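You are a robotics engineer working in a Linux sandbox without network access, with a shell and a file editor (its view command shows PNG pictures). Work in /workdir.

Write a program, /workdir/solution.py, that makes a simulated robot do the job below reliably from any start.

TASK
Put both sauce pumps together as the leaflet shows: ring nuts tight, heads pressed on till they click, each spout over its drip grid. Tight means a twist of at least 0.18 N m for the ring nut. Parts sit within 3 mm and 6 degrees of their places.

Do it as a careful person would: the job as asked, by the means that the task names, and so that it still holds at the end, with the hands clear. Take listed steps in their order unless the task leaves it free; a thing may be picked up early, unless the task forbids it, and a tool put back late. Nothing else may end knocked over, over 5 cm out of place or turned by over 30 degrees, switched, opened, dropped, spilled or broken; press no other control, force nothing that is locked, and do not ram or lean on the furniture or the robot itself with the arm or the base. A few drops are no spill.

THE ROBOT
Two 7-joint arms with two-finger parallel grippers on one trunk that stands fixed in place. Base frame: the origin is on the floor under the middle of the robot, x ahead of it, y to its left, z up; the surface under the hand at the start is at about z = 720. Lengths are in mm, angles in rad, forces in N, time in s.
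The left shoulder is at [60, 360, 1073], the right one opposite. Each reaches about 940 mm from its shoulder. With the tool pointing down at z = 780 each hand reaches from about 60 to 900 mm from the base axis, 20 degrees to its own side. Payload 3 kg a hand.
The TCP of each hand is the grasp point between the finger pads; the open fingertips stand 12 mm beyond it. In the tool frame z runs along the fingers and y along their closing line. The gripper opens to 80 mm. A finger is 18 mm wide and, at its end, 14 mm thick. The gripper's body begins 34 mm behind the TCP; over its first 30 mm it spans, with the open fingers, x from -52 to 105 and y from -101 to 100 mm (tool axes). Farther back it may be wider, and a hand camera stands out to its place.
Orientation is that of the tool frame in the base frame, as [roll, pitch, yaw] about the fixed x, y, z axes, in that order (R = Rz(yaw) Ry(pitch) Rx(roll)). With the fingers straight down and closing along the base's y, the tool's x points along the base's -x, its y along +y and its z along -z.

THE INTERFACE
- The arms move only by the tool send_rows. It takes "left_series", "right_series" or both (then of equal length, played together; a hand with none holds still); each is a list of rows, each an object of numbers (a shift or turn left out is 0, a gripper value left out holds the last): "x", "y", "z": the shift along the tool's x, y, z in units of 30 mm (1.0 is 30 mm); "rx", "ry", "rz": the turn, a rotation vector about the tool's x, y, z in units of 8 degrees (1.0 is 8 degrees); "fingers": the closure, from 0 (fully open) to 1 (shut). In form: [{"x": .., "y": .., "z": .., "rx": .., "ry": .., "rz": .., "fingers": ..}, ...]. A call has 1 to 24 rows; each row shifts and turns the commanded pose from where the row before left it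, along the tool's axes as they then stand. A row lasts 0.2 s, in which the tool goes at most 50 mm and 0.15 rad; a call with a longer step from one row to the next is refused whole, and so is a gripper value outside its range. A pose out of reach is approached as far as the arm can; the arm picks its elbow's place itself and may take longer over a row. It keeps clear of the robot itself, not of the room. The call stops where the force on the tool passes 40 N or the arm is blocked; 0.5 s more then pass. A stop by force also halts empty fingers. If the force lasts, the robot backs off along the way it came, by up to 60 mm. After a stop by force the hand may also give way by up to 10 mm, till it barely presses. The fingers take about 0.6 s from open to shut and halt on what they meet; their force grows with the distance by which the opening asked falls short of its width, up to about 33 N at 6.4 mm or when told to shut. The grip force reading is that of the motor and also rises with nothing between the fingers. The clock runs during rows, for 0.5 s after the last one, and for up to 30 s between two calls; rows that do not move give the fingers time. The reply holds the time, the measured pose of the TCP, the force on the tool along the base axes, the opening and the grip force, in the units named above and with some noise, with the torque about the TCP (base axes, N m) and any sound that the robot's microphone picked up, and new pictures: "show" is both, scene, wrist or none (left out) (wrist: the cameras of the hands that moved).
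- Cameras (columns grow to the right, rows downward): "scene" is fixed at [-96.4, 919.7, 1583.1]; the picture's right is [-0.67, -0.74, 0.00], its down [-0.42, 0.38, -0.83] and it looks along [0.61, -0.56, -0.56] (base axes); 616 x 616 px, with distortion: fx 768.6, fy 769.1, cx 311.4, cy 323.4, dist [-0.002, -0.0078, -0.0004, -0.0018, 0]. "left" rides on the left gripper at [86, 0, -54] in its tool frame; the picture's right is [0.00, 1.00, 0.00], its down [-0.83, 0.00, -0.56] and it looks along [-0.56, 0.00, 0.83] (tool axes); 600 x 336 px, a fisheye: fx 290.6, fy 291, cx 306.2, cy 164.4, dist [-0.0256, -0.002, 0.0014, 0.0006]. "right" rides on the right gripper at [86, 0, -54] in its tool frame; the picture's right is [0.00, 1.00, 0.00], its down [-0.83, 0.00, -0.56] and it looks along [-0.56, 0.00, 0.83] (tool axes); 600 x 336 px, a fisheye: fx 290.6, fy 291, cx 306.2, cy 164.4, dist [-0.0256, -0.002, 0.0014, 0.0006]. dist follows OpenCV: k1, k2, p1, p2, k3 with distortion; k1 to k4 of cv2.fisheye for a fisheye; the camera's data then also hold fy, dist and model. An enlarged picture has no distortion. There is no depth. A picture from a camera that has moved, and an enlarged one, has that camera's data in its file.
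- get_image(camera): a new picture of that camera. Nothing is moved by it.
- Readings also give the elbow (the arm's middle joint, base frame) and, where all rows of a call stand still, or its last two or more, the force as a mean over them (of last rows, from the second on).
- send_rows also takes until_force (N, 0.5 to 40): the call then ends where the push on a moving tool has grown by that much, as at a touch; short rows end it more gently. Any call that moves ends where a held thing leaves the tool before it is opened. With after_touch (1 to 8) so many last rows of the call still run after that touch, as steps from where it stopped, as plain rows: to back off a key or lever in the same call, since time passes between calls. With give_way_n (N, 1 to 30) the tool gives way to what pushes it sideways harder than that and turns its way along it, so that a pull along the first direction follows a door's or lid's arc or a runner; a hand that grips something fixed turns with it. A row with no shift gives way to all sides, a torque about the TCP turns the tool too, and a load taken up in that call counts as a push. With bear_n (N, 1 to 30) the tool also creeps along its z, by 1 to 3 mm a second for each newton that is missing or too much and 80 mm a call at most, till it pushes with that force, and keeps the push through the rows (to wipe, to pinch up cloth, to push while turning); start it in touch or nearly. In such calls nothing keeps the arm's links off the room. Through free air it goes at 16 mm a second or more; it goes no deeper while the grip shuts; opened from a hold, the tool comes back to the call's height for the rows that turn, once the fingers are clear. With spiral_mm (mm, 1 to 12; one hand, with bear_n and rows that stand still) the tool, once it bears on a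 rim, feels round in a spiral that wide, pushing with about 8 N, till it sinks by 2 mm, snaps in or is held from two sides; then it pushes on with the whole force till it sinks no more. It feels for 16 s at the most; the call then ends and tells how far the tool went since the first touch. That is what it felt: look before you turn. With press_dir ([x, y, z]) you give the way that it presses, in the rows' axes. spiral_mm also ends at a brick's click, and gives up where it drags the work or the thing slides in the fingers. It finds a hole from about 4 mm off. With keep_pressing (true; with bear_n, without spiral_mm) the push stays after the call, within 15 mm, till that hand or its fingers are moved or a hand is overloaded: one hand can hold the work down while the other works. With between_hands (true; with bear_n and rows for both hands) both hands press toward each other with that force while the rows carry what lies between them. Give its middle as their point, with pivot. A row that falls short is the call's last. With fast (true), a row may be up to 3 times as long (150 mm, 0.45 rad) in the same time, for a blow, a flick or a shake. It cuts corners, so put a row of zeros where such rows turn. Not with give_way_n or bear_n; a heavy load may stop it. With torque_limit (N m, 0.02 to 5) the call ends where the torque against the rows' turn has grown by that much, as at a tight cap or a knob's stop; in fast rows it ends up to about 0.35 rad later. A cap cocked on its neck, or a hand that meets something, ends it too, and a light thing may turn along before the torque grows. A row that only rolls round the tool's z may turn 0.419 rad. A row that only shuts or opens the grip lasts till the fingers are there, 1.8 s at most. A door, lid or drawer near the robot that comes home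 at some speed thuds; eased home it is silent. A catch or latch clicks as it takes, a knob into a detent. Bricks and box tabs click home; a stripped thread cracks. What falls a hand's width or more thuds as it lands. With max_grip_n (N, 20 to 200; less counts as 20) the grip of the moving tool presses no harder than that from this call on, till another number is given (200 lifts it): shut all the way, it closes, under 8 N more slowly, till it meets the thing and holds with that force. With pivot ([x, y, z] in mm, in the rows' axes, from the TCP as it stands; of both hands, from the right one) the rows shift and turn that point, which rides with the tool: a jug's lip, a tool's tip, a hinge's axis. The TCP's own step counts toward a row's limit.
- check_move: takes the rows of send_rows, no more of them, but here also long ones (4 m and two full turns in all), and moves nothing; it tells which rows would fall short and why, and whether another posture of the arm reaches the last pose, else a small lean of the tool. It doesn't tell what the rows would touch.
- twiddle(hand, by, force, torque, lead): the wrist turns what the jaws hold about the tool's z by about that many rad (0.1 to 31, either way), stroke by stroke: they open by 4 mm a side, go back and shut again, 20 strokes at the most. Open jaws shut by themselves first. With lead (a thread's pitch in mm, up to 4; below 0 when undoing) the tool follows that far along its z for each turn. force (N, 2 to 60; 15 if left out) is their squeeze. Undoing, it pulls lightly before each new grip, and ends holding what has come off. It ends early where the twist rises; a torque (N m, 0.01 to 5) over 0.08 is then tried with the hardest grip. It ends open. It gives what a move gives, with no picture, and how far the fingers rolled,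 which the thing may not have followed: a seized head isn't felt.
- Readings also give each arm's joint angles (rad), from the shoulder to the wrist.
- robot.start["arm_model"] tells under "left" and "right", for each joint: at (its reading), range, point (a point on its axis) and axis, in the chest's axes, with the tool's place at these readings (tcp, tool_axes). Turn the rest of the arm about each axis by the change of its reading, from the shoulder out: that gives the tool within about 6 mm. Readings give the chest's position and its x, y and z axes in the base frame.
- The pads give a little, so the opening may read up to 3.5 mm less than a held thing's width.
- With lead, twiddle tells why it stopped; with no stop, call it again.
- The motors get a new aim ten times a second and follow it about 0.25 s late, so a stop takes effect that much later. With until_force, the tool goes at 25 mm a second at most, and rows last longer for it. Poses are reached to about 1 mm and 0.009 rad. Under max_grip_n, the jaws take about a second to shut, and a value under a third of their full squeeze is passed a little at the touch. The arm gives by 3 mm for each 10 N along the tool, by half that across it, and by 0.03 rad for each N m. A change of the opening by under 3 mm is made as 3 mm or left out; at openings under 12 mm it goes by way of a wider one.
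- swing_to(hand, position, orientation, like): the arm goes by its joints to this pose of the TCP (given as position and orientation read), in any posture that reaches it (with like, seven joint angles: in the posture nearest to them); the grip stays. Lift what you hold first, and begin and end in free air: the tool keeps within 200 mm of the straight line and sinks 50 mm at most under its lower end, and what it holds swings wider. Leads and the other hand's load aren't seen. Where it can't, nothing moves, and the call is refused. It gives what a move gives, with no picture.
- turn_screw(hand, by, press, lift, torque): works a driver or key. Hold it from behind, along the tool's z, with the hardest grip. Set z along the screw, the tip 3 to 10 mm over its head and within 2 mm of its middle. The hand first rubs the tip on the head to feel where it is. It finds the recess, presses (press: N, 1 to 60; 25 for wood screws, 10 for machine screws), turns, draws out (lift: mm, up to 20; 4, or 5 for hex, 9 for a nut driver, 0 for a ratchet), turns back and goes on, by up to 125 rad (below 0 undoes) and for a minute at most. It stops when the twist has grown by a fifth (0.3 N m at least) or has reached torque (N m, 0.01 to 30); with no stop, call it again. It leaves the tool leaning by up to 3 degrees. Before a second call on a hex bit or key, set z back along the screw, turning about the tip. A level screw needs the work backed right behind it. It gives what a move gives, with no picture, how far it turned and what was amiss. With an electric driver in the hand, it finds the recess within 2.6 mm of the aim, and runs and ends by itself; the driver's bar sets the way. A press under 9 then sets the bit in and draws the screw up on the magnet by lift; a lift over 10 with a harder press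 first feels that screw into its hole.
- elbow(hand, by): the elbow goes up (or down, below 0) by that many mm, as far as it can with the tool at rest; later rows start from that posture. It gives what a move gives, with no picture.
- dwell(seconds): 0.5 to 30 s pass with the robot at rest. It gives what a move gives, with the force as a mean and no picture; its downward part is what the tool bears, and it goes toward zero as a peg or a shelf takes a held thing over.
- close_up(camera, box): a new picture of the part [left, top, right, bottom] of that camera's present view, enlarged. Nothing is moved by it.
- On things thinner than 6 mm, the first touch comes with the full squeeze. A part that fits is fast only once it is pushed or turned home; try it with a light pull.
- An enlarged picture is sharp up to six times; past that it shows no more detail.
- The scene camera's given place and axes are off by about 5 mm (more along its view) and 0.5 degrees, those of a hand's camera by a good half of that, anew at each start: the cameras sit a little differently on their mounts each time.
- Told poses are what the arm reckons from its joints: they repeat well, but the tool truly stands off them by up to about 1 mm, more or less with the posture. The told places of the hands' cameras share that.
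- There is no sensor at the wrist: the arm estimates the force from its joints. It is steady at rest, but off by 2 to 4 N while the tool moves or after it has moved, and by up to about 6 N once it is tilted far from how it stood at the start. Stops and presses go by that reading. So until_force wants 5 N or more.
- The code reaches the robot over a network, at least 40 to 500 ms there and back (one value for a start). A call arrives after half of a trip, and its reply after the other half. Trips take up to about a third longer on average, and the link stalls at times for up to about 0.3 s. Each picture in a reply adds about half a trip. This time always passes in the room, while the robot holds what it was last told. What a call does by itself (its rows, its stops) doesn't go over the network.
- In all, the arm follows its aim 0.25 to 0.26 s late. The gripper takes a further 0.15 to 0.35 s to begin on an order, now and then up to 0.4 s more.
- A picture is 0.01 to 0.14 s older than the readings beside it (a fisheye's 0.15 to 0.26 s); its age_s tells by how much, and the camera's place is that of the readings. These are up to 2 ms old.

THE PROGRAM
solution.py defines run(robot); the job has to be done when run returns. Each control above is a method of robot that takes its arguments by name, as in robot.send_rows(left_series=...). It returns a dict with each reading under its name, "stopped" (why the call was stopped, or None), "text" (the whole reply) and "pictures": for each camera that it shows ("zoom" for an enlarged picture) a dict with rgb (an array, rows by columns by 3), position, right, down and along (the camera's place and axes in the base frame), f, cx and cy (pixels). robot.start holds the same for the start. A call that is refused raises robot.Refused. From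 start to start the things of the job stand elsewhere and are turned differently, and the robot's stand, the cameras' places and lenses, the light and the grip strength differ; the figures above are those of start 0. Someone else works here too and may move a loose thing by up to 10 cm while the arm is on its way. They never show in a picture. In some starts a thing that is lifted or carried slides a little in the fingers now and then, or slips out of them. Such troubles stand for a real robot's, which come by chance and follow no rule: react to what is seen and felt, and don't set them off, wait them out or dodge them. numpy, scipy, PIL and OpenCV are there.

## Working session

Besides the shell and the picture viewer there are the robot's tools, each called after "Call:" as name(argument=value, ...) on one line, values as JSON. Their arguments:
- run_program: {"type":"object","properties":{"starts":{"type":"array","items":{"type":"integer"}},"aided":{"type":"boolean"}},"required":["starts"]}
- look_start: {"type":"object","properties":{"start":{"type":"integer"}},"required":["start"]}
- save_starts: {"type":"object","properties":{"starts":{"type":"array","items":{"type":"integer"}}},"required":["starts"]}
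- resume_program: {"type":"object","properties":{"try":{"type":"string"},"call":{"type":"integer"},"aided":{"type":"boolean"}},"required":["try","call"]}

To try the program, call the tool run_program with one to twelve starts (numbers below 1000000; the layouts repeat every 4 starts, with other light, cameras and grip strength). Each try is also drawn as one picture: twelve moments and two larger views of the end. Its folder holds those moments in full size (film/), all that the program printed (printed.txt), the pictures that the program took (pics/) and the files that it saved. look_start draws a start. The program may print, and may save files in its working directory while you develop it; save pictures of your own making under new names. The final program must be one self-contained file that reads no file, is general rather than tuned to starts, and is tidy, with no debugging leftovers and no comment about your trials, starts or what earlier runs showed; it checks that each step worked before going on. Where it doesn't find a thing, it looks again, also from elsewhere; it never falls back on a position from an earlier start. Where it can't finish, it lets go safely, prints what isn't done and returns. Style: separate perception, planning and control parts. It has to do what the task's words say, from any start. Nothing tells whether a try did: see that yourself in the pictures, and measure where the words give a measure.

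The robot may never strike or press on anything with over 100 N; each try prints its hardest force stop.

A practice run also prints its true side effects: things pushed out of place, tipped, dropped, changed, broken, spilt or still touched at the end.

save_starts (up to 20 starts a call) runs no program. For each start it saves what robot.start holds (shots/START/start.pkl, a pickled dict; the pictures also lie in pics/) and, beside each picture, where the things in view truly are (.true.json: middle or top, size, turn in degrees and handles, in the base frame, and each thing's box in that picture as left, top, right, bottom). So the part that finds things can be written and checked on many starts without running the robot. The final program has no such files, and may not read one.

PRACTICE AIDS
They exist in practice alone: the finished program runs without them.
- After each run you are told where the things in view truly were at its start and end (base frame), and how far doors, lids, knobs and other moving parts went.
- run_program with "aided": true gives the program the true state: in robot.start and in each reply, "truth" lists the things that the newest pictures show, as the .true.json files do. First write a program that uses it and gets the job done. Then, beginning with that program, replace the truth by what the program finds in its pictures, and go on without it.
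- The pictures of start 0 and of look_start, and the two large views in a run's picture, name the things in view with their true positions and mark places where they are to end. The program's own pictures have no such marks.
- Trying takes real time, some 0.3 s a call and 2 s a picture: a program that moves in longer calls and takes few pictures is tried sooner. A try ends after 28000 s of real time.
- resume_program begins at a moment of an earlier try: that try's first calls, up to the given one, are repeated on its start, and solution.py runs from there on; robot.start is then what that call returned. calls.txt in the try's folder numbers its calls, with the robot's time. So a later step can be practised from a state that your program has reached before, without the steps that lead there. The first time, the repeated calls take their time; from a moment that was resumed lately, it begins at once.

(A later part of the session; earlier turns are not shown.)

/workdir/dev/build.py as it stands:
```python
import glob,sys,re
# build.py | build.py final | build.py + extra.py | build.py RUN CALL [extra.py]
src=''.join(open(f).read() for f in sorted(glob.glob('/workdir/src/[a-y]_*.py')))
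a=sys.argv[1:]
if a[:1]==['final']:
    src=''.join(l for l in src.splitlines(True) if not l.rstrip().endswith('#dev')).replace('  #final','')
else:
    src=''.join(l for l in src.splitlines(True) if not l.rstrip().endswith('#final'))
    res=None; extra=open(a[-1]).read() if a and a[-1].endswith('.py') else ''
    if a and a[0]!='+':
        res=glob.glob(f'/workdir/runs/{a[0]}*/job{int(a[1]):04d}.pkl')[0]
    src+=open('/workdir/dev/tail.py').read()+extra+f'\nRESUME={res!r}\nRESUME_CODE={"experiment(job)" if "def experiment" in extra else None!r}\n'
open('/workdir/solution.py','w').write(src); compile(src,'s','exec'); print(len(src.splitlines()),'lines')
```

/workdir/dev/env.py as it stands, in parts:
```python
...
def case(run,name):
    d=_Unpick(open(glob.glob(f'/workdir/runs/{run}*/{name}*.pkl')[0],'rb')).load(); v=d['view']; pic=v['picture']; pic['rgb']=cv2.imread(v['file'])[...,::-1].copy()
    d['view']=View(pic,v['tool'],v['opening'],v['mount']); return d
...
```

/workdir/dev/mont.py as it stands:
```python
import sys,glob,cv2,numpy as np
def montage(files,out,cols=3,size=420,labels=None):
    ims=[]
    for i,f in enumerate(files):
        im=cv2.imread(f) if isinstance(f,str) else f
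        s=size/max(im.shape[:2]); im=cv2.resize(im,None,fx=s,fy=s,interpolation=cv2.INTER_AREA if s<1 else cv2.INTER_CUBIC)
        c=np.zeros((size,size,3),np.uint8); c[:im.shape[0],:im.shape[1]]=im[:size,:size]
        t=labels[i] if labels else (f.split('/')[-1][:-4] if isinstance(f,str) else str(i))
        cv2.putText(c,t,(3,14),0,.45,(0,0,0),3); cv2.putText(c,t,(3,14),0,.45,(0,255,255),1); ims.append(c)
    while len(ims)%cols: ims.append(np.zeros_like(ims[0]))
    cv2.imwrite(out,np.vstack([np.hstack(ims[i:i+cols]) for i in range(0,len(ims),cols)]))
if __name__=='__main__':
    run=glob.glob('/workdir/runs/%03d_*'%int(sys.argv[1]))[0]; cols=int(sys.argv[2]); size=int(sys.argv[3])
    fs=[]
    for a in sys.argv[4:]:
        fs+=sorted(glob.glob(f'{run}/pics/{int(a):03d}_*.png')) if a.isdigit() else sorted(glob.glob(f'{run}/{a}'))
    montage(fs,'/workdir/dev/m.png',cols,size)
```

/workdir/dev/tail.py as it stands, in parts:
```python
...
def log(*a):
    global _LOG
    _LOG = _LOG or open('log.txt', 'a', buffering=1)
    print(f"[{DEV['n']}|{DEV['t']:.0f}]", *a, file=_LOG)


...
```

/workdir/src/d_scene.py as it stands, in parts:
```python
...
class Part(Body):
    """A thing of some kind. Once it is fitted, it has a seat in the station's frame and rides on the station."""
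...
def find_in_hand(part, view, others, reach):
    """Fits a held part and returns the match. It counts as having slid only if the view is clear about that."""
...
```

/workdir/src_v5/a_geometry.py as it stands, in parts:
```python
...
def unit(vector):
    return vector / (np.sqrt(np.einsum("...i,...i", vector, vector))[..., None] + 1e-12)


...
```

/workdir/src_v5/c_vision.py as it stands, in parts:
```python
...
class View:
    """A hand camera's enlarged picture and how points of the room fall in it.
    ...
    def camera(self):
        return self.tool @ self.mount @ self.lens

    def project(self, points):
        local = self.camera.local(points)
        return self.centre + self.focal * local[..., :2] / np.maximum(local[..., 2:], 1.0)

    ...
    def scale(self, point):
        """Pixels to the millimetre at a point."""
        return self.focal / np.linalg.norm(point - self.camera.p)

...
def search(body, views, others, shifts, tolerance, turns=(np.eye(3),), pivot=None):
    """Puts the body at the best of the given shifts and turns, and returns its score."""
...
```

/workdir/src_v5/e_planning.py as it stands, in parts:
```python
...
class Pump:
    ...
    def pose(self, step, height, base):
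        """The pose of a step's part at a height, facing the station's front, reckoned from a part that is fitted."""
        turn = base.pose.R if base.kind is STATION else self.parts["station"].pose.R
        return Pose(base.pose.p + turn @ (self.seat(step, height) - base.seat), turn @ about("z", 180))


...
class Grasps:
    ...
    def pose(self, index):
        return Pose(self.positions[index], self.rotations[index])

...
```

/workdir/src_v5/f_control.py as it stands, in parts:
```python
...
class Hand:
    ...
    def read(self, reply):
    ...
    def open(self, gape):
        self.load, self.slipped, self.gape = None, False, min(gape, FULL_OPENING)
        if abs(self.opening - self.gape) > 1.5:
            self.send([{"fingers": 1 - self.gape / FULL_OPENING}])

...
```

View /workdir/dev/m.png

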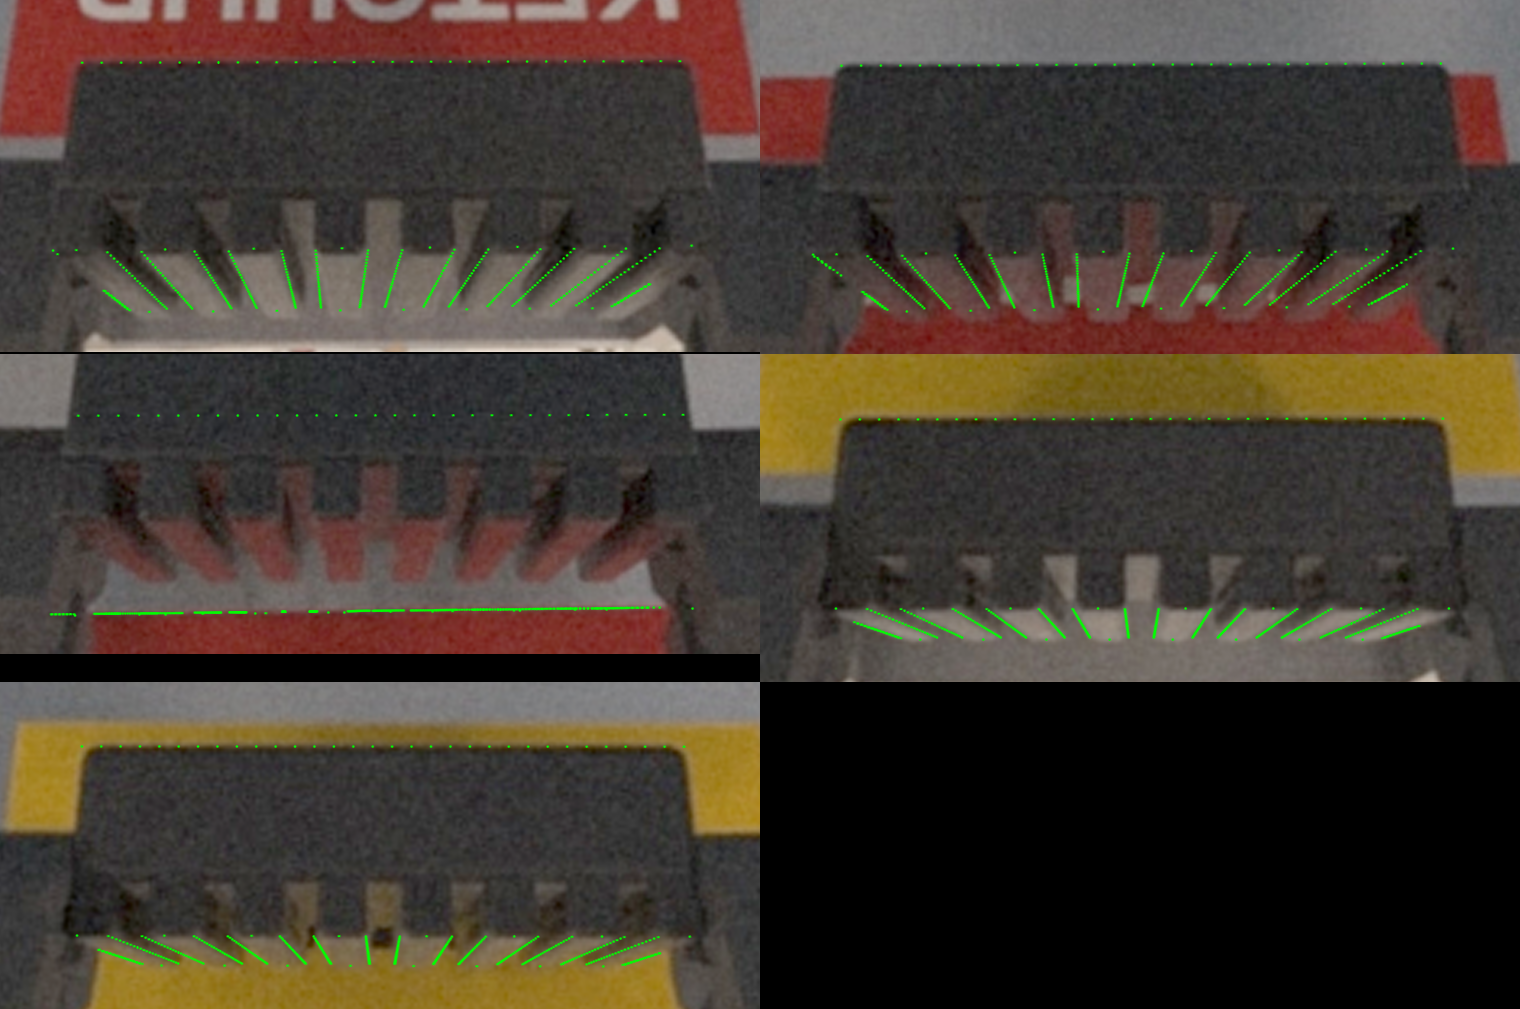

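```bash
cd /workdir/dev; cat > t46.py <<'EOF'
from env import *
import re,copy
old=View.edges
def new(self,body,others,spacing):
    p,t,w=old(self,body,others,spacing)
    return p,t,w*np.minimum(np.linalg.norm(np.cross(t,unit(p-self.camera.p)),axis=1)/0.5,1)
kind=sys.argv[1]; step=int(sys.argv[2])
C=[]
for f in sorted(glob.glob('/workdir/runs/027*/log.txt')):
    for l in open(f):
        if '* in hand' in l and kind in l: C.append((f.split('/')[-2],re.search(r'o\d{4}_\d',l).group(0)))
for run,name in C[::step]:
    d=case(run,name); res=[]
    for fn in (old,new):
        View.edges=fn
        p=Part(d['body'].kind,d['before']); oth=[o for o in d['others'] if o is not d['body']]
        s=find_in_hand(p,d['view'],oth,9); res.append((s,p.pose.p-d['before'].p,p.pose.lean))
    print(run,name,d['body'].kind.name,' | '.join('%.2f %s %.1f'%(s,m.round(1),l) for s,m,l in res),'***' if np.linalg.norm(res[0][1]-res[1][1])>0.7 else '')
EOF
timeout 550 python3 t46.py grid 1
```

```text
027_start37 o0050_3 drip grid 0.74 [-0.3  0.2  0.7] 0.3 | 0.75 [-0.5  0.2  0.7] 0.2 
027_start37 o0054_5 drip grid 0.57 [-0.2  0.3 -0.1] 0.1 | 0.61 [-0.5  0.3  0. ] 0.1 
027_start37 o0058_7 drip grid 0.65 [ 0.2 -0.1 -0.3] 0.5 | 0.69 [ 0.2 -0.1 -0.2] 0.4 
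027_start37 o0083_3 drip grid 0.71 [-0.7  0.3  0.7] 0.1 | 0.74 [-1.   0.3  0.7] 0.2 
027_start37 o0087_5 drip grid 0.73 [-0.4 -0.1  0.1] 0.3 | 0.73 [-0.7 -0.   0.2] 0.4 
027_start37 o0091_7 drip grid 0.78 [-0.1 -0.  -0.1] 0.6 | 0.78 [-0.1  0.  -0.1] 0.6 
027_start39 o0050_3 drip grid 0.61 [ 1.2 -0.1  0.4] 0.5 | 0.68 [ 1.3 -0.2  0.4] 0.4 
027_start39 o0054_5 drip grid 0.65 [-1.4  0.4  0.3] 0.4 | 0.71 [-1.6  0.4  0.3] 0.4 
027_start39 o0057_7 drip grid 0.71 [-0.3 -0.1 -0. ] 0.2 | 0.72 [-0.4 -0.   0. ] 0.2 
027_start39 o0081_3 drip grid 0.56 [ 0.7 -0.3  0.4] 0.4 | 0.54 [ 1.4 -0.4  0.4] 0.2 ***
027_start39 o0085_5 drip grid 0.67 [-0.8  0.4  0.4] 0.7 | 0.69 [-0.9  0.5  0.4] 0.6 
027_start39 o0089_7 drip grid 0.70 [-0.1  0.  -0. ] 0.3 | 0.70 [-0.1  0.  -0. ] 0.3 
027_start40 o0053_3 drip grid 0.84 [0.2 0.1 0.7] 0.2 | 0.83 [0.1 0.1 0.7] 0.2 
027_start40 o0057_5 drip grid 0.64 [ 0.3  0.1 -0.1] 0.3 | 0.69 [ 0.2  0.1 -0.1] 0.3 
027_start40 o0061_7 drip grid 0.68 [ 0.1  0.  -0. ] 0.4 | 0.74 [6.  0.5 5.8] 5.8 ***
027_start40 o0087_3 drip grid 0.70 [-0.9  0.2  1.1] 0.4 | 0.71 [-1.   0.2  1.1] 0.4 
027_start40 o0091_5 drip grid 0.74 [ 0.1 -0.2  0. ] 0.1 | 0.74 [-0.  -0.2  0.1] 0.1 
027_start40 o0095_7 drip grid 0.77 [-0.1  0.  -0.1] 0.5 | 0.77 [-0.1  0.  -0.1] 0.5 
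027_start41 o0050_3 drip grid 0.80 [-0.1 -0.1  0.5] 0.7 | 0.80 [ 0.  -0.1  0.5] 0.7 
027_start41 o0053_5 drip grid 0.69 [-0.1  0.1  0.1] 0.4 | 0.72 [-0.   0.1  0.1] 0.5 
027_start41 o0056_7 drip grid 0.73 [ 0.2 -0.2  0. ] 0.2 | 0.74 [ 0.4 -0.2 -0. ] 0.2 
027_start41 o0098_8 drip grid 0.94 [ 0.1 -0.1  0.3] 0.3 | 0.93 [ 0.1 -0.1  0.3] 0.3 
027_start41 o0122_2 drip grid 0.83 [-0.2 -0.   0.4] 0.5 | 0.82 [-0.2 -0.   0.4] 0.5 
027_start41 o0126_4 drip grid 0.72 [-0.1 -0.1  0.1] 0.2 | 0.73 [-0.2 -0.1  0.1] 0.2 
027_start41 o0130_6 drip grid 0.79 [ 0.  -0.1  0.1] 0.2 | 0.79 [-0.  -0.1  0.1] 0.2 
027_start42 o0052_3 drip grid 0.50 [0.3 0.1 0.4] 1.0 | 0.63 [-0.   0.1  0.4] 0.8 
027_start42 o0056_5 drip grid 0.58 [-1.   0.3  0.2] 0.3 | 0.68 [-1.2  0.4  0.3] 0.3 
027_start42 o0059_7 drip grid 0.59 [-1.5  0.3  0.1] 0.6 | 0.65 [-1.6  0.4  0.1] 0.5 
027_start42 o0085_3 drip grid 0.78 [0.4 0.  0.6] 0.1 | 0.79 [0.3 0.1 0.6] 0.2 
027_start42 o0089_5 drip grid 0.68 [-0.3  0.1 -0. ] 0.2 | 0.70 [-0.4  0.2  0. ] 0.3 
027_start42 o0093_7 drip grid 0.73 [-0.1  0.  -0.1] 0.6 | 0.73 [-0.1  0.  -0.1] 0.6 
027_start43 o0054_3 drip grid 0.63 [ 2.3 -0.3  0.3] 0.8 | 0.71 [ 2.9 -0.3  0.4] 0.3 
027_start43 o0059_5 drip grid 0.66 [-2.2  0.2  0.1] 0.4 | 0.75 [-2.2  0.2  0.1] 0.4 
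027_start43 o0063_7 drip grid 0.69 [ 1.  0. -0.] 0.2 | 0.75 [ 0.7  0.  -0. ] 0.3 
027_start43 o0084_3 drip grid 0.72 [-0.8  0.3  0.7] 0.5 | 0.72 [-0.9  0.3  0.7] 0.5 
027_start43 o0088_5 drip grid 0.61 [-0.3 -0.  -0.1] 0.4 | 0.62 [-0.4 -0.  -0. ] 0.4 
027_start43 o0092_7 drip grid 0.66 [-0.2 -0.2 -0.1] 0.4 | 0.67 [-0.1 -0.2 -0.1] 0.3 
027_start44 o0050_3 drip grid 0.81 [-0.   0.3  0.6] 0.8 | 0.80 [0.1 0.3 0.6] 0.8 
027_start44 o0054_5 drip grid 0.63 [-0.2  0.1  0.1] 0.4 | 0.69 [0.1 0.1 0.1] 0.5 
027_start44 o0058_7 drip grid 0.67 [-0.3  0.  -0.2] 0.5 | 0.69 [-0.2  0.  -0.2] 0.4 
027_start44 o0085_3 drip grid 0.79 [0.  0.2 0.5] 0.7 | 0.78 [0.1 0.2 0.5] 0.8 
027_start44 o0089_5 drip grid 0.73 [-0.2  0.1 -0.1] 0.2 | 0.73 [-0.2  0.  -0. ] 0.2 
027_start44 o0093_7 drip grid 0.77 [-0.1 -0.1 -0. ] 0.5 | 0.76 [-0.1 -0.1 -0. ] 0.5 
027_start46 o0069_8 drip grid 0.60 [ 0.7 -0.3  0.1] 0.8 | 0.65 [ 0.8 -0.4  0.1] 0.6 
027_start46 o0073_0 drip grid 0.47 [-0.6  0.3  0.1] 0.5 | 0.53 [-0.5  0.2  0. ] 0.5 
027_start46 o0077_2 drip grid 0.64 [ 7.6 -1.6  4.6] 4.3 | 0.52 [-1.   0.4  0. ] 0.9 ***
027_start46 o0082_4 drip grid 0.54 [-2.3  0.5 -8.8] 7.6 | 0.60 [-2.2  0.4 -8.3] 6.3 
027_start46 o0104_8 drip grid 0.67 [-0.3  0.3  0.9] 0.5 | 0.69 [-0.5  0.4  1. ] 0.4 
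027_start46 o0108_0 drip grid 0.53 [ 0.2 -0.1 -0.1] 0.2 | 0.61 [ 0.1 -0.1 -0.1] 0.1 
027_start46 o0112_2 drip grid 0.61 [-0.4  0.1 -0. ] 0.3 | 0.65 [-0.4  0.1  0. ] 0.2 
027_start46 o0136_8 drip grid 0.66 [ 5.2 -0.9 -0.8] 4.3 | 0.68 [ 4.8 -0.8 -0.7] 4.4 
027_start46 o0140_0 drip grid 0.63 [-0.3 -0.1  0.2] 0.4 | 0.70 [-0.6 -0.1  0.2] 0.2 
027_start46 o0144_2 drip grid 0.66 [ 1.6 -0.1 -0.1] 0.4 | 0.71 [-0.  -0.1  0.1] 0.2 ***
027_start46 o0168_6 drip grid 0.80 [-0.4 -0.2 -1.8] 0.9 | 0.80 [-0.4 -0.2 -1.8] 0.9 
027_start46 o0172_8 drip grid 0.66 [-0.1  0.1 -0.1] 0.4 | 0.66 [-0.1  0.1 -0.1] 0.4 
```

```bash
cd /workdir/dev; python3 - <<'EOF'
s=open('t46.py').read()
s=s.replace("    return p,t,w*np.minimum(np.linalg.norm(np.cross(t,unit(p-self.camera.p)),axis=1)/0.5,1)\n","""    cells=(self.project(p)//(spacing*self.scale(body.middle)))@[1,1e4]
    _,cell,crowd=np.unique(cells,return_inverse=True,return_counts=True)
    return p,t,w*np.minimum(2.5/crowd[cell],1)
""")
open('t46.py','w').write(s)
EOF
(timeout 550 python3 t46.py grid 1 > o1.txt &  timeout 550 python3 t46.py "" 5 > o2.txt; wait); cut -d' ' -f2- o1.txt; grep -v grid o2.txt | cut -d' ' -f2-
```

```text
o0050_3 drip grid 0.74 [-0.3  0.2  0.7] 0.3 | 0.72 [-0.3  0.2  0.7] 0.3 
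o0054_5 drip grid 0.57 [-0.2  0.3 -0.1] 0.1 | 0.60 [-0.2  0.3 -0. ] 0.1 
o0058_7 drip grid 0.65 [ 0.2 -0.1 -0.3] 0.5 | 0.65 [ 0.1 -0.1 -0.2] 0.4 
o0083_3 drip grid 0.71 [-0.7  0.3  0.7] 0.1 | 0.71 [-0.8  0.3  0.7] 0.1 
o0087_5 drip grid 0.73 [-0.4 -0.1  0.1] 0.3 | 0.73 [-0.5 -0.   0.1] 0.3 
o0091_7 drip grid 0.78 [-0.1 -0.  -0.1] 0.6 | 0.76 [-0.1  0.  -0.1] 0.5 
o0050_3 drip grid 0.61 [ 1.2 -0.1  0.4] 0.5 | 0.64 [ 1.3 -0.1  0.6] 0.6 
o0054_5 drip grid 0.65 [-1.4  0.4  0.3] 0.4 | 0.69 [-1.5  0.4  0.3] 0.4 
o0057_7 drip grid 0.71 [-0.3 -0.1 -0. ] 0.2 | 0.72 [-0.4 -0.   0. ] 0.2 
o0081_3 drip grid 0.56 [ 0.7 -0.3  0.4] 0.4 | 0.57 [ 1.1 -0.2  0.5] 0.3 
o0085_5 drip grid 0.67 [-0.8  0.4  0.4] 0.7 | 0.68 [-0.8  0.5  0.4] 0.6 
o0089_7 drip grid 0.70 [-0.1  0.  -0. ] 0.3 | 0.70 [-0.1  0.  -0. ] 0.3 
o0053_3 drip grid 0.84 [0.2 0.1 0.7] 0.2 | 0.82 [0.2 0.1 0.7] 0.2 
o0057_5 drip grid 0.64 [ 0.3  0.1 -0.1] 0.3 | 0.67 [ 0.2  0.1 -0.1] 0.3 
o0061_7 drip grid 0.68 [ 0.1  0.  -0. ] 0.4 | 0.67 [ 0.3  0.  -0.1] 0.3 
o0087_3 drip grid 0.70 [-0.9  0.2  1.1] 0.4 | 0.68 [-0.9  0.2  1.1] 0.4 
o0091_5 drip grid 0.74 [ 0.1 -0.2  0. ] 0.1 | 0.75 [-0.  -0.2  0.1] 0.1 
o0095_7 drip grid 0.77 [-0.1  0.  -0.1] 0.5 | 0.75 [-0.1  0.  -0.1] 0.5 
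o0050_3 drip grid 0.80 [-0.1 -0.1  0.5] 0.7 | 0.79 [-0.  -0.1  0.5] 0.7 
o0053_5 drip grid 0.69 [-0.1  0.1  0.1] 0.4 | 0.71 [-0.1  0.1  0.1] 0.5 
o0056_7 drip grid 0.73 [ 0.2 -0.2  0. ] 0.2 | 0.73 [ 9.  -0.6  5.5] 5.3 ***
o0098_8 drip grid 0.94 [ 0.1 -0.1  0.3] 0.3 | 0.93 [ 0.1 -0.1  0.3] 0.3 
o0122_2 drip grid 0.83 [-0.2 -0.   0.4] 0.5 | 0.81 [-0.2 -0.   0.4] 0.5 
o0126_4 drip grid 0.72 [-0.1 -0.1  0.1] 0.2 | 0.76 [-0.2 -0.1  0.1] 0.2 
o0130_6 drip grid 0.79 [ 0.  -0.1  0.1] 0.2 | 0.77 [ 0.  -0.1  0.1] 0.2 
o0052_3 drip grid 0.50 [0.3 0.1 0.4] 1.0 | 0.60 [0.2 0.1 0.4] 0.9 
o0056_5 drip grid 0.58 [-1.   0.3  0.2] 0.3 | 0.63 [-1.2  0.4  0.3] 0.3 
o0059_7 drip grid 0.59 [-1.5  0.3  0.1] 0.6 | 0.62 [-1.4  0.3  0.1] 0.5 
o0085_3 drip grid 0.78 [0.4 0.  0.6] 0.1 | 0.76 [0.4 0.  0.6] 0.1 
o0089_5 drip grid 0.68 [-0.3  0.1 -0. ] 0.2 | 0.69 [-0.3  0.1 -0. ] 0.3 
o0093_7 drip grid 0.73 [-0.1  0.  -0.1] 0.6 | 0.71 [-0.1  0.  -0.1] 0.6 
o0054_3 drip grid 0.63 [ 2.3 -0.3  0.3] 0.8 | 0.68 [ 2.4 -0.2  0.4] 0.6 
o0059_5 drip grid 0.66 [-2.2  0.2  0.1] 0.4 | 0.69 [-2.2  0.2  0.1] 0.4 
o0063_7 drip grid 0.69 [ 1.  0. -0.] 0.2 | 0.68 [ 0.7  0.1 -0. ] 0.3 
o0084_3 drip grid 0.72 [-0.8  0.3  0.7] 0.5 | 0.71 [-0.8  0.3  0.7] 0.5 
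o0088_5 drip grid 0.61 [-0.3 -0.  -0.1] 0.4 | 0.64 [-0.4 -0.  -0. ] 0.4 
o0092_7 drip grid 0.66 [-0.2 -0.2 -0.1] 0.4 | 0.69 [-0.2 -0.2 -0.1] 0.3 
o0050_3 drip grid 0.81 [-0.   0.3  0.6] 0.8 | 0.79 [0.  0.3 0.6] 0.8 
o0054_5 drip grid 0.63 [-0.2  0.1  0.1] 0.4 | 0.70 [-0.1  0.1  0.1] 0.4 
o0058_7 drip grid 0.67 [-0.3  0.  -0.2] 0.5 | 0.66 [-0.3  0.  -0.2] 0.5 
o0085_3 drip grid 0.79 [0.  0.2 0.5] 0.7 | 0.77 [0.1 0.2 0.5] 0.7 
o0089_5 drip grid 0.73 [-0.2  0.1 -0.1] 0.2 | 0.72 [-0.2  0.1 -0.1] 0.2 
o0093_7 drip grid 0.77 [-0.1 -0.1 -0. ] 0.5 | 0.75 [-0.1 -0.1 -0. ] 0.5 
o0069_8 drip grid 0.60 [ 0.7 -0.3  0.1] 0.8 | 0.60 [ 0.6 -0.2  0.2] 0.5 
o0073_0 drip grid 0.47 [-0.6  0.3  0.1] 0.5 | 0.47 [-0.6  0.2  0.1] 0.4 
o0077_2 drip grid 0.64 [ 7.6 -1.6  4.6] 4.3 | 0.48 [-0.2  0.6  0.5] 1.2 ***
o0082_4 drip grid 0.54 [-2.3  0.5 -8.8] 7.6 | -0.12 [ 0.9 -0.  -0.4] 0.7 ***
o0104_8 drip grid 0.67 [-0.3  0.3  0.9] 0.5 | 0.66 [-0.3  0.3  0.9] 0.5 
o0108_0 drip grid 0.53 [ 0.2 -0.1 -0.1] 0.2 | 0.60 [ 0.1 -0.1 -0.1] 0.1 
o0112_2 drip grid 0.61 [-0.4  0.1 -0. ] 0.3 | 0.62 [-0.4  0.1 -0. ] 0.3 
o0136_8 drip grid 0.66 [ 5.2 -0.9 -0.8] 4.3 | 0.63 [ 4.1 -1.1 -2. ] 8.5 ***
o0140_0 drip grid 0.63 [-0.3 -0.1  0.2] 0.4 | 0.66 [-0.5 -0.   0.2] 0.2 
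o0144_2 drip grid 0.66 [ 1.6 -0.1 -0.1] 0.4 | 0.68 [ 0.7 -0.1 -0. ] 0.2 ***
o0168_6 drip grid 0.80 [-0.4 -0.2 -1.8] 0.9 | 0.80 [-0.4 -0.2 -1.8] 0.9 
o0172_8 drip grid 0.66 [-0.1  0.1 -0.1] 0.4 | 0.66 [-0.1  0.1 -0.1] 0.4 
o0181_7 lid 0.81 [ 0.1 -0.   1. ] 0.4 | 0.81 [ 0.1 -0.   1. ] 0.4 
o0243_3 barrel 0.76 [-0.1 -0.2  0.1] 0.6 | 0.76 [-0.1 -0.2  0.1] 0.6 
o0304_9 barrel 0.79 [-0.1  0.  -0. ] 0.2 | 0.79 [-0.1  0.  -0. ] 0.2 
o0372_6 ball 0.68 [-1.5  0.4  0.7] 0.1 | 0.68 [-1.5  0.4  0.7] 0.1 
o0444_2 spring 0.61 [-0.2 -0.   0.2] 0.5 | 0.66 [-0.2 -0.   0.2] 0.6 
o0514_7 red plunger 0.74 [-0.   0.  -0.1] 0.5 | 0.74 [ 0.   0.  -0.1] 0.5 
o0586_5 ring nut 0.79 [0.4 0.  0.8] 0.5 | 0.79 [0.5 0.  0.8] 0.5 
o0694_9 ring nut 0.81 [-0.1 -0.2  0.1] 0.3 | 0.81 [-0.1 -0.2  0. ] 0.3 
o0818_7 portion collar 0.67 [-0.7  0.8  1.3] 0.8 | 0.67 [-0.7  0.8  1.3] 0.9 
o0891_5 yellow head 0.64 [ 1.4  0.4 -0.1] 1.1 | 0.66 [ 1.6  0.4 -0.2] 1.1 
o0117_5 lid 0.85 [-0.2  0.3  0.2] 0.6 | 0.85 [-0.2  0.3  0.2] 0.7 
o0207_3 lid 0.81 [-0.2 -0.   0.3] 0.1 | 0.81 [-0.2 -0.   0.3] 0.1 
o0275_1 barrel 0.55 [-0.6 -0.4  1.5] 0.7 | 0.55 [-0.6 -0.4  1.5] 0.7 
o0317_5 ball 0.67 [-0.9  0.1  0.5] 0.0 | 0.67 [-0.9  0.1  0.5] 0.0 
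o0384_1 spring 0.64 [ 0.6 -0.   0.3] 0.7 | 0.68 [ 0.6 -0.   0.3] 0.7 
o0449_6 spring 0.59 [-0.2  0.1 -0. ] 0.2 | 0.63 [-0.2  0.1 -0. ] 0.2 
o0519_3 yellow plunger 0.71 [-0.3 -0.   0.2] 0.3 | 0.71 [-0.3 -0.   0.2] 0.3 
o0658_1 ring nut 0.63 [1.  0.2 0.8] 0.6 | 0.63 [1.  0.2 0.8] 0.6 
o0774_5 portion collar 0.69 [-0.1  0.1  0.1] 0.3 | 0.69 [-0.1  0.1  0.1] 0.3 
o0843_3 red head 0.70 [ 0.2 -0.2 -0.2] 0.3 | 0.70 [ 0.2 -0.2 -0.2] 0.3 
o0185_7 lid 0.71 [0.  0.3 1.1] 0.1 | 0.71 [0.  0.2 1.1] 0.1 
o0224_1 barrel 0.76 [-0.   0.1  0.1] 0.1 | 0.76 [-0.   0.1  0. ] 0.1 
o0288_9 ball 0.67 [-1.   0.1  0.5] 0.2 | 0.67 [-1.   0.1  0.5] 0.2 
o0357_5 spring 0.53 [ 0.5 -0.1  0. ] 0.8 | 0.57 [ 0.5 -0.1  0.1] 0.9 
o0397_8 spring 0.64 [-0.1  0.1  0.1] 0.3 | 0.69 [-0.1  0.2  0.1] 0.3 
o0469_5 yellow plunger 0.78 [-0.3  0.1  0.3] 0.2 | 0.78 [-0.3  0.1  0.2] 0.1 
o0597_3 ring nut 0.84 [ 0.5 -0.   0.8] 0.0 | 0.84 [ 0.5 -0.1  0.7] 0.0 
o0716_7 portion collar 0.43 [-1.1  0.3  0.1] 0.4 | 0.47 [ 0.8 -0.2  0.6] 4.7 ***
o0787_5 red head 0.72 [ 0.2 -0.3 -0.4] 0.5 | 0.73 [ 0.2 -0.3 -0.4] 0.5 
o0191_2 lid 0.89 [-0.1 -0.2  0.5] 0.4 | 0.89 [-0.1 -0.2  0.5] 0.4 
o0302_5 barrel 0.73 [-0.1  0.   1.1] 0.2 | 0.73 [-0.1  0.   1.1] 0.2 
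o0365_1 barrel 0.81 [-0.3  0.2 -0.2] 0.4 | 0.81 [-0.3  0.2 -0.2] 0.4 
o0430_8 ball 0.62 [ 0.  -0.1  0.5] 0.4 | 0.62 [ 0.  -0.1  0.5] 0.4 
o0740_3 spring 0.62 [ 0.2 -0.   0. ] 0.4 | 0.67 [ 0.1 -0.   0. ] 0.4 
o0810_0 ring nut 0.93 [ 0.1  0.1 -0. ] 0.7 | 0.93 [ 0.1  0.1 -0. ] 0.7 
o1025_2 red head 0.76 [-0.3  0.1 -0.2] 0.2 | 0.76 [-0.2  0.1 -0.2] 0.3 
o0124_5 lid 0.82 [-0.4  0.   0.3] 0.6 | 0.83 [-0.4  0.   0.3] 0.6 
o0210_3 lid 0.79 [-0.6  0.3  0.1] 0.4 | 0.79 [-0.6  0.3  0.1] 0.4 
o0273_1 barrel 0.54 [-0.  -0.4  1.1] 0.6 | 0.55 [-0.  -0.4  1.1] 0.7 
o0317_5 ball 0.71 [-0.5  0.1  0.3] 0.2 | 0.71 [-0.5  0.1  0.3] 0.2 
o0383_1 spring 0.68 [-1.   0.3  0.2] 0.6 | 0.73 [-1.   0.3  0.2] 0.6 
o0452_6 spring 0.58 [-0.4  0.2  0.3] 0.2 | 0.63 [-0.4  0.2  0.3] 0.2 
o0523_3 yellow plunger 0.76 [-0.5  0.3  0.7] 0.2 | 0.75 [-0.4  0.3  0.6] 0.2 
o0659_1 ring nut 0.73 [0.4 0.4 0.5] 0.6 | 0.73 [0.5 0.4 0.5] 0.6 
o0766_5 portion collar 0.67 [ 0.  0. -0.] 0.1 | 0.66 [ 0.   0.1 -0. ] 0.1 
o0835_3 red head 0.71 [ 0.  -0.1  0.1] 0.4 | 0.70 [ 0.  -0.1  0.1] 0.4 
o0179_7 lid 0.87 [ 0.5 -0.2  0.3] 0.4 | 0.87 [ 0.5 -0.2  0.3] 0.4 
o0241_3 barrel 0.69 [-0.   0.1  0. ] 0.1 | 0.69 [-0.   0.1  0. ] 0.1 
o0310_1 ball 0.60 [ 1.4 -0.   0.6] 0.4 | 0.60 [ 1.4 -0.   0.6] 0.4 
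o0350_4 ball 0.72 [ 0. -0.  0.] 0.1 | 0.72 [ 0. -0.  0.] 0.1 
o0445_2 spring 0.53 [ 0.1 -0.   0.1] 1.0 | 0.56 [0.  0.  0.2] 1.0 
o0492_5 red plunger 0.72 [-0.3  0.1  0.3] 0.2 | 0.72 [-0.3  0.1  0.3] 0.2 
o0561_3 ring nut 0.79 [-0.3  0.3 -0. ] 0.1 | 0.80 [-0.3  0.3 -0. ] 0.1 
o0770_1 portion collar 0.57 [-0.2  0.2  1.5] 1.1 | 0.57 [-0.3  0.2  1.5] 1.1 
o0811_5 portion collar 0.71 [ 0. -0.  0.] 0.4 | 0.71 [ 0. -0.  0.] 0.4 
o0884_3 yellow head 0.60 [-0.3  0.2 -0.1] 0.4 | 0.60 [-0.3  0.2 -0. ] 0.4 
o0130_7 lid 0.78 [ 0.1 -0.   0. ] 0.2 | 0.78 [ 0.1 -0.   0. ] 0.2 
o0218_7 barrel 0.69 [ 0.  -0.3  1.3] 0.4 | 0.69 [ 0.  -0.3  1.3] 0.3 
o0263_1 barrel 0.79 [-0.  0. -0.] 0.2 | 0.79 [-0.  0.  0.] 0.2 
o0329_8 ball 0.65 [-0.3  0.1  0.3] 0.2 | 0.65 [-0.3  0.1  0.3] 0.2 
o0398_4 spring 0.59 [ 0.6  0.  -0.1] 0.8 | 0.63 [ 0.6  0.  -0.1] 0.8 
o0447_7 red plunger 0.81 [-0.1  0.1 -0.1] 0.2 | 0.81 [-0.1  0.1 -0.1] 0.2 
o0514_5 ring nut 0.76 [-0.3  0.3  0.1] 0.2 | 0.76 [-0.3  0.2  0.1] 0.1 
o0722_8 portion collar 0.65 [0.7 0.  0.6] 0.2 | 0.65 [0.7 0.  0.6] 0.2 
o0764_2 portion collar 0.57 [-1.7  0.1 -0.4] 0.3 | 0.58 [-1.8 -0.1 -0.4] 0.3 
o0836_0 yellow head 0.56 [ 0.1 -0.  -0.2] 0.1 | 0.56 [ 0.1 -0.  -0.2] 0.1 
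o0208_7 lid 0.76 [-0.1 -0.1  0.1] 0.1 | 0.76 [-0.1 -0.1  0.1] 0.1 
o0297_5 lid 0.74 [-0.4  0.2  0.1] 0.3 | 0.74 [-0.5  0.2  0.1] 0.3 
o0358_3 barrel 0.49 [-0.4 -0.6  1.3] 0.7 | 0.50 [-0.4 -0.6  1.3] 0.7 
o0404_7 ball 0.69 [-0.4  0.1  0.3] 0.3 | 0.69 [-0.4  0.1  0.3] 0.3 
o0517_0 spring 0.62 [ 0.4  0.  -0.1] 0.8 | 0.65 [ 0.4  0.  -0.1] 0.8 
o0591_5 spring 0.56 [ 1.   0.9 -0.1] 0.6 | 0.62 [ 1.   1.  -0.1] 0.6 
o0663_2 yellow plunger 0.68 [ 1.3  0.3 -0.4] 0.5 | 0.68 [ 1.4  0.3 -0.4] 0.5 
o0705_6 ring nut 0.69 [-0.2 -0.   0. ] 0.1 | 0.69 [-0.2 -0.   0. ] 0.1 
o0920_4 portion collar 0.06 [ 1.7 -0.9 -0.4] 0.7 | 0.07 [ 1.9 -1.  -0.4] 0.7 
o0989_2 red head 0.69 [ 0.4 -0.3 -0.7] 0.3 | 0.68 [ 0.4 -0.3 -0.7] 0.3 
o1035_6 yellow head 0.53 [-0.1 -0.1  0. ] 0.3 | 0.54 [-0.1 -0.1  0. ] 0.3 
```

```bash
cd /workdir; python3 dev/build.py; df -h /workdir | tail -1; du -sh runs
```

```text
2378 lines
/dev/vda        252G  5.7G   76G   7% /
4.2G	runs
```

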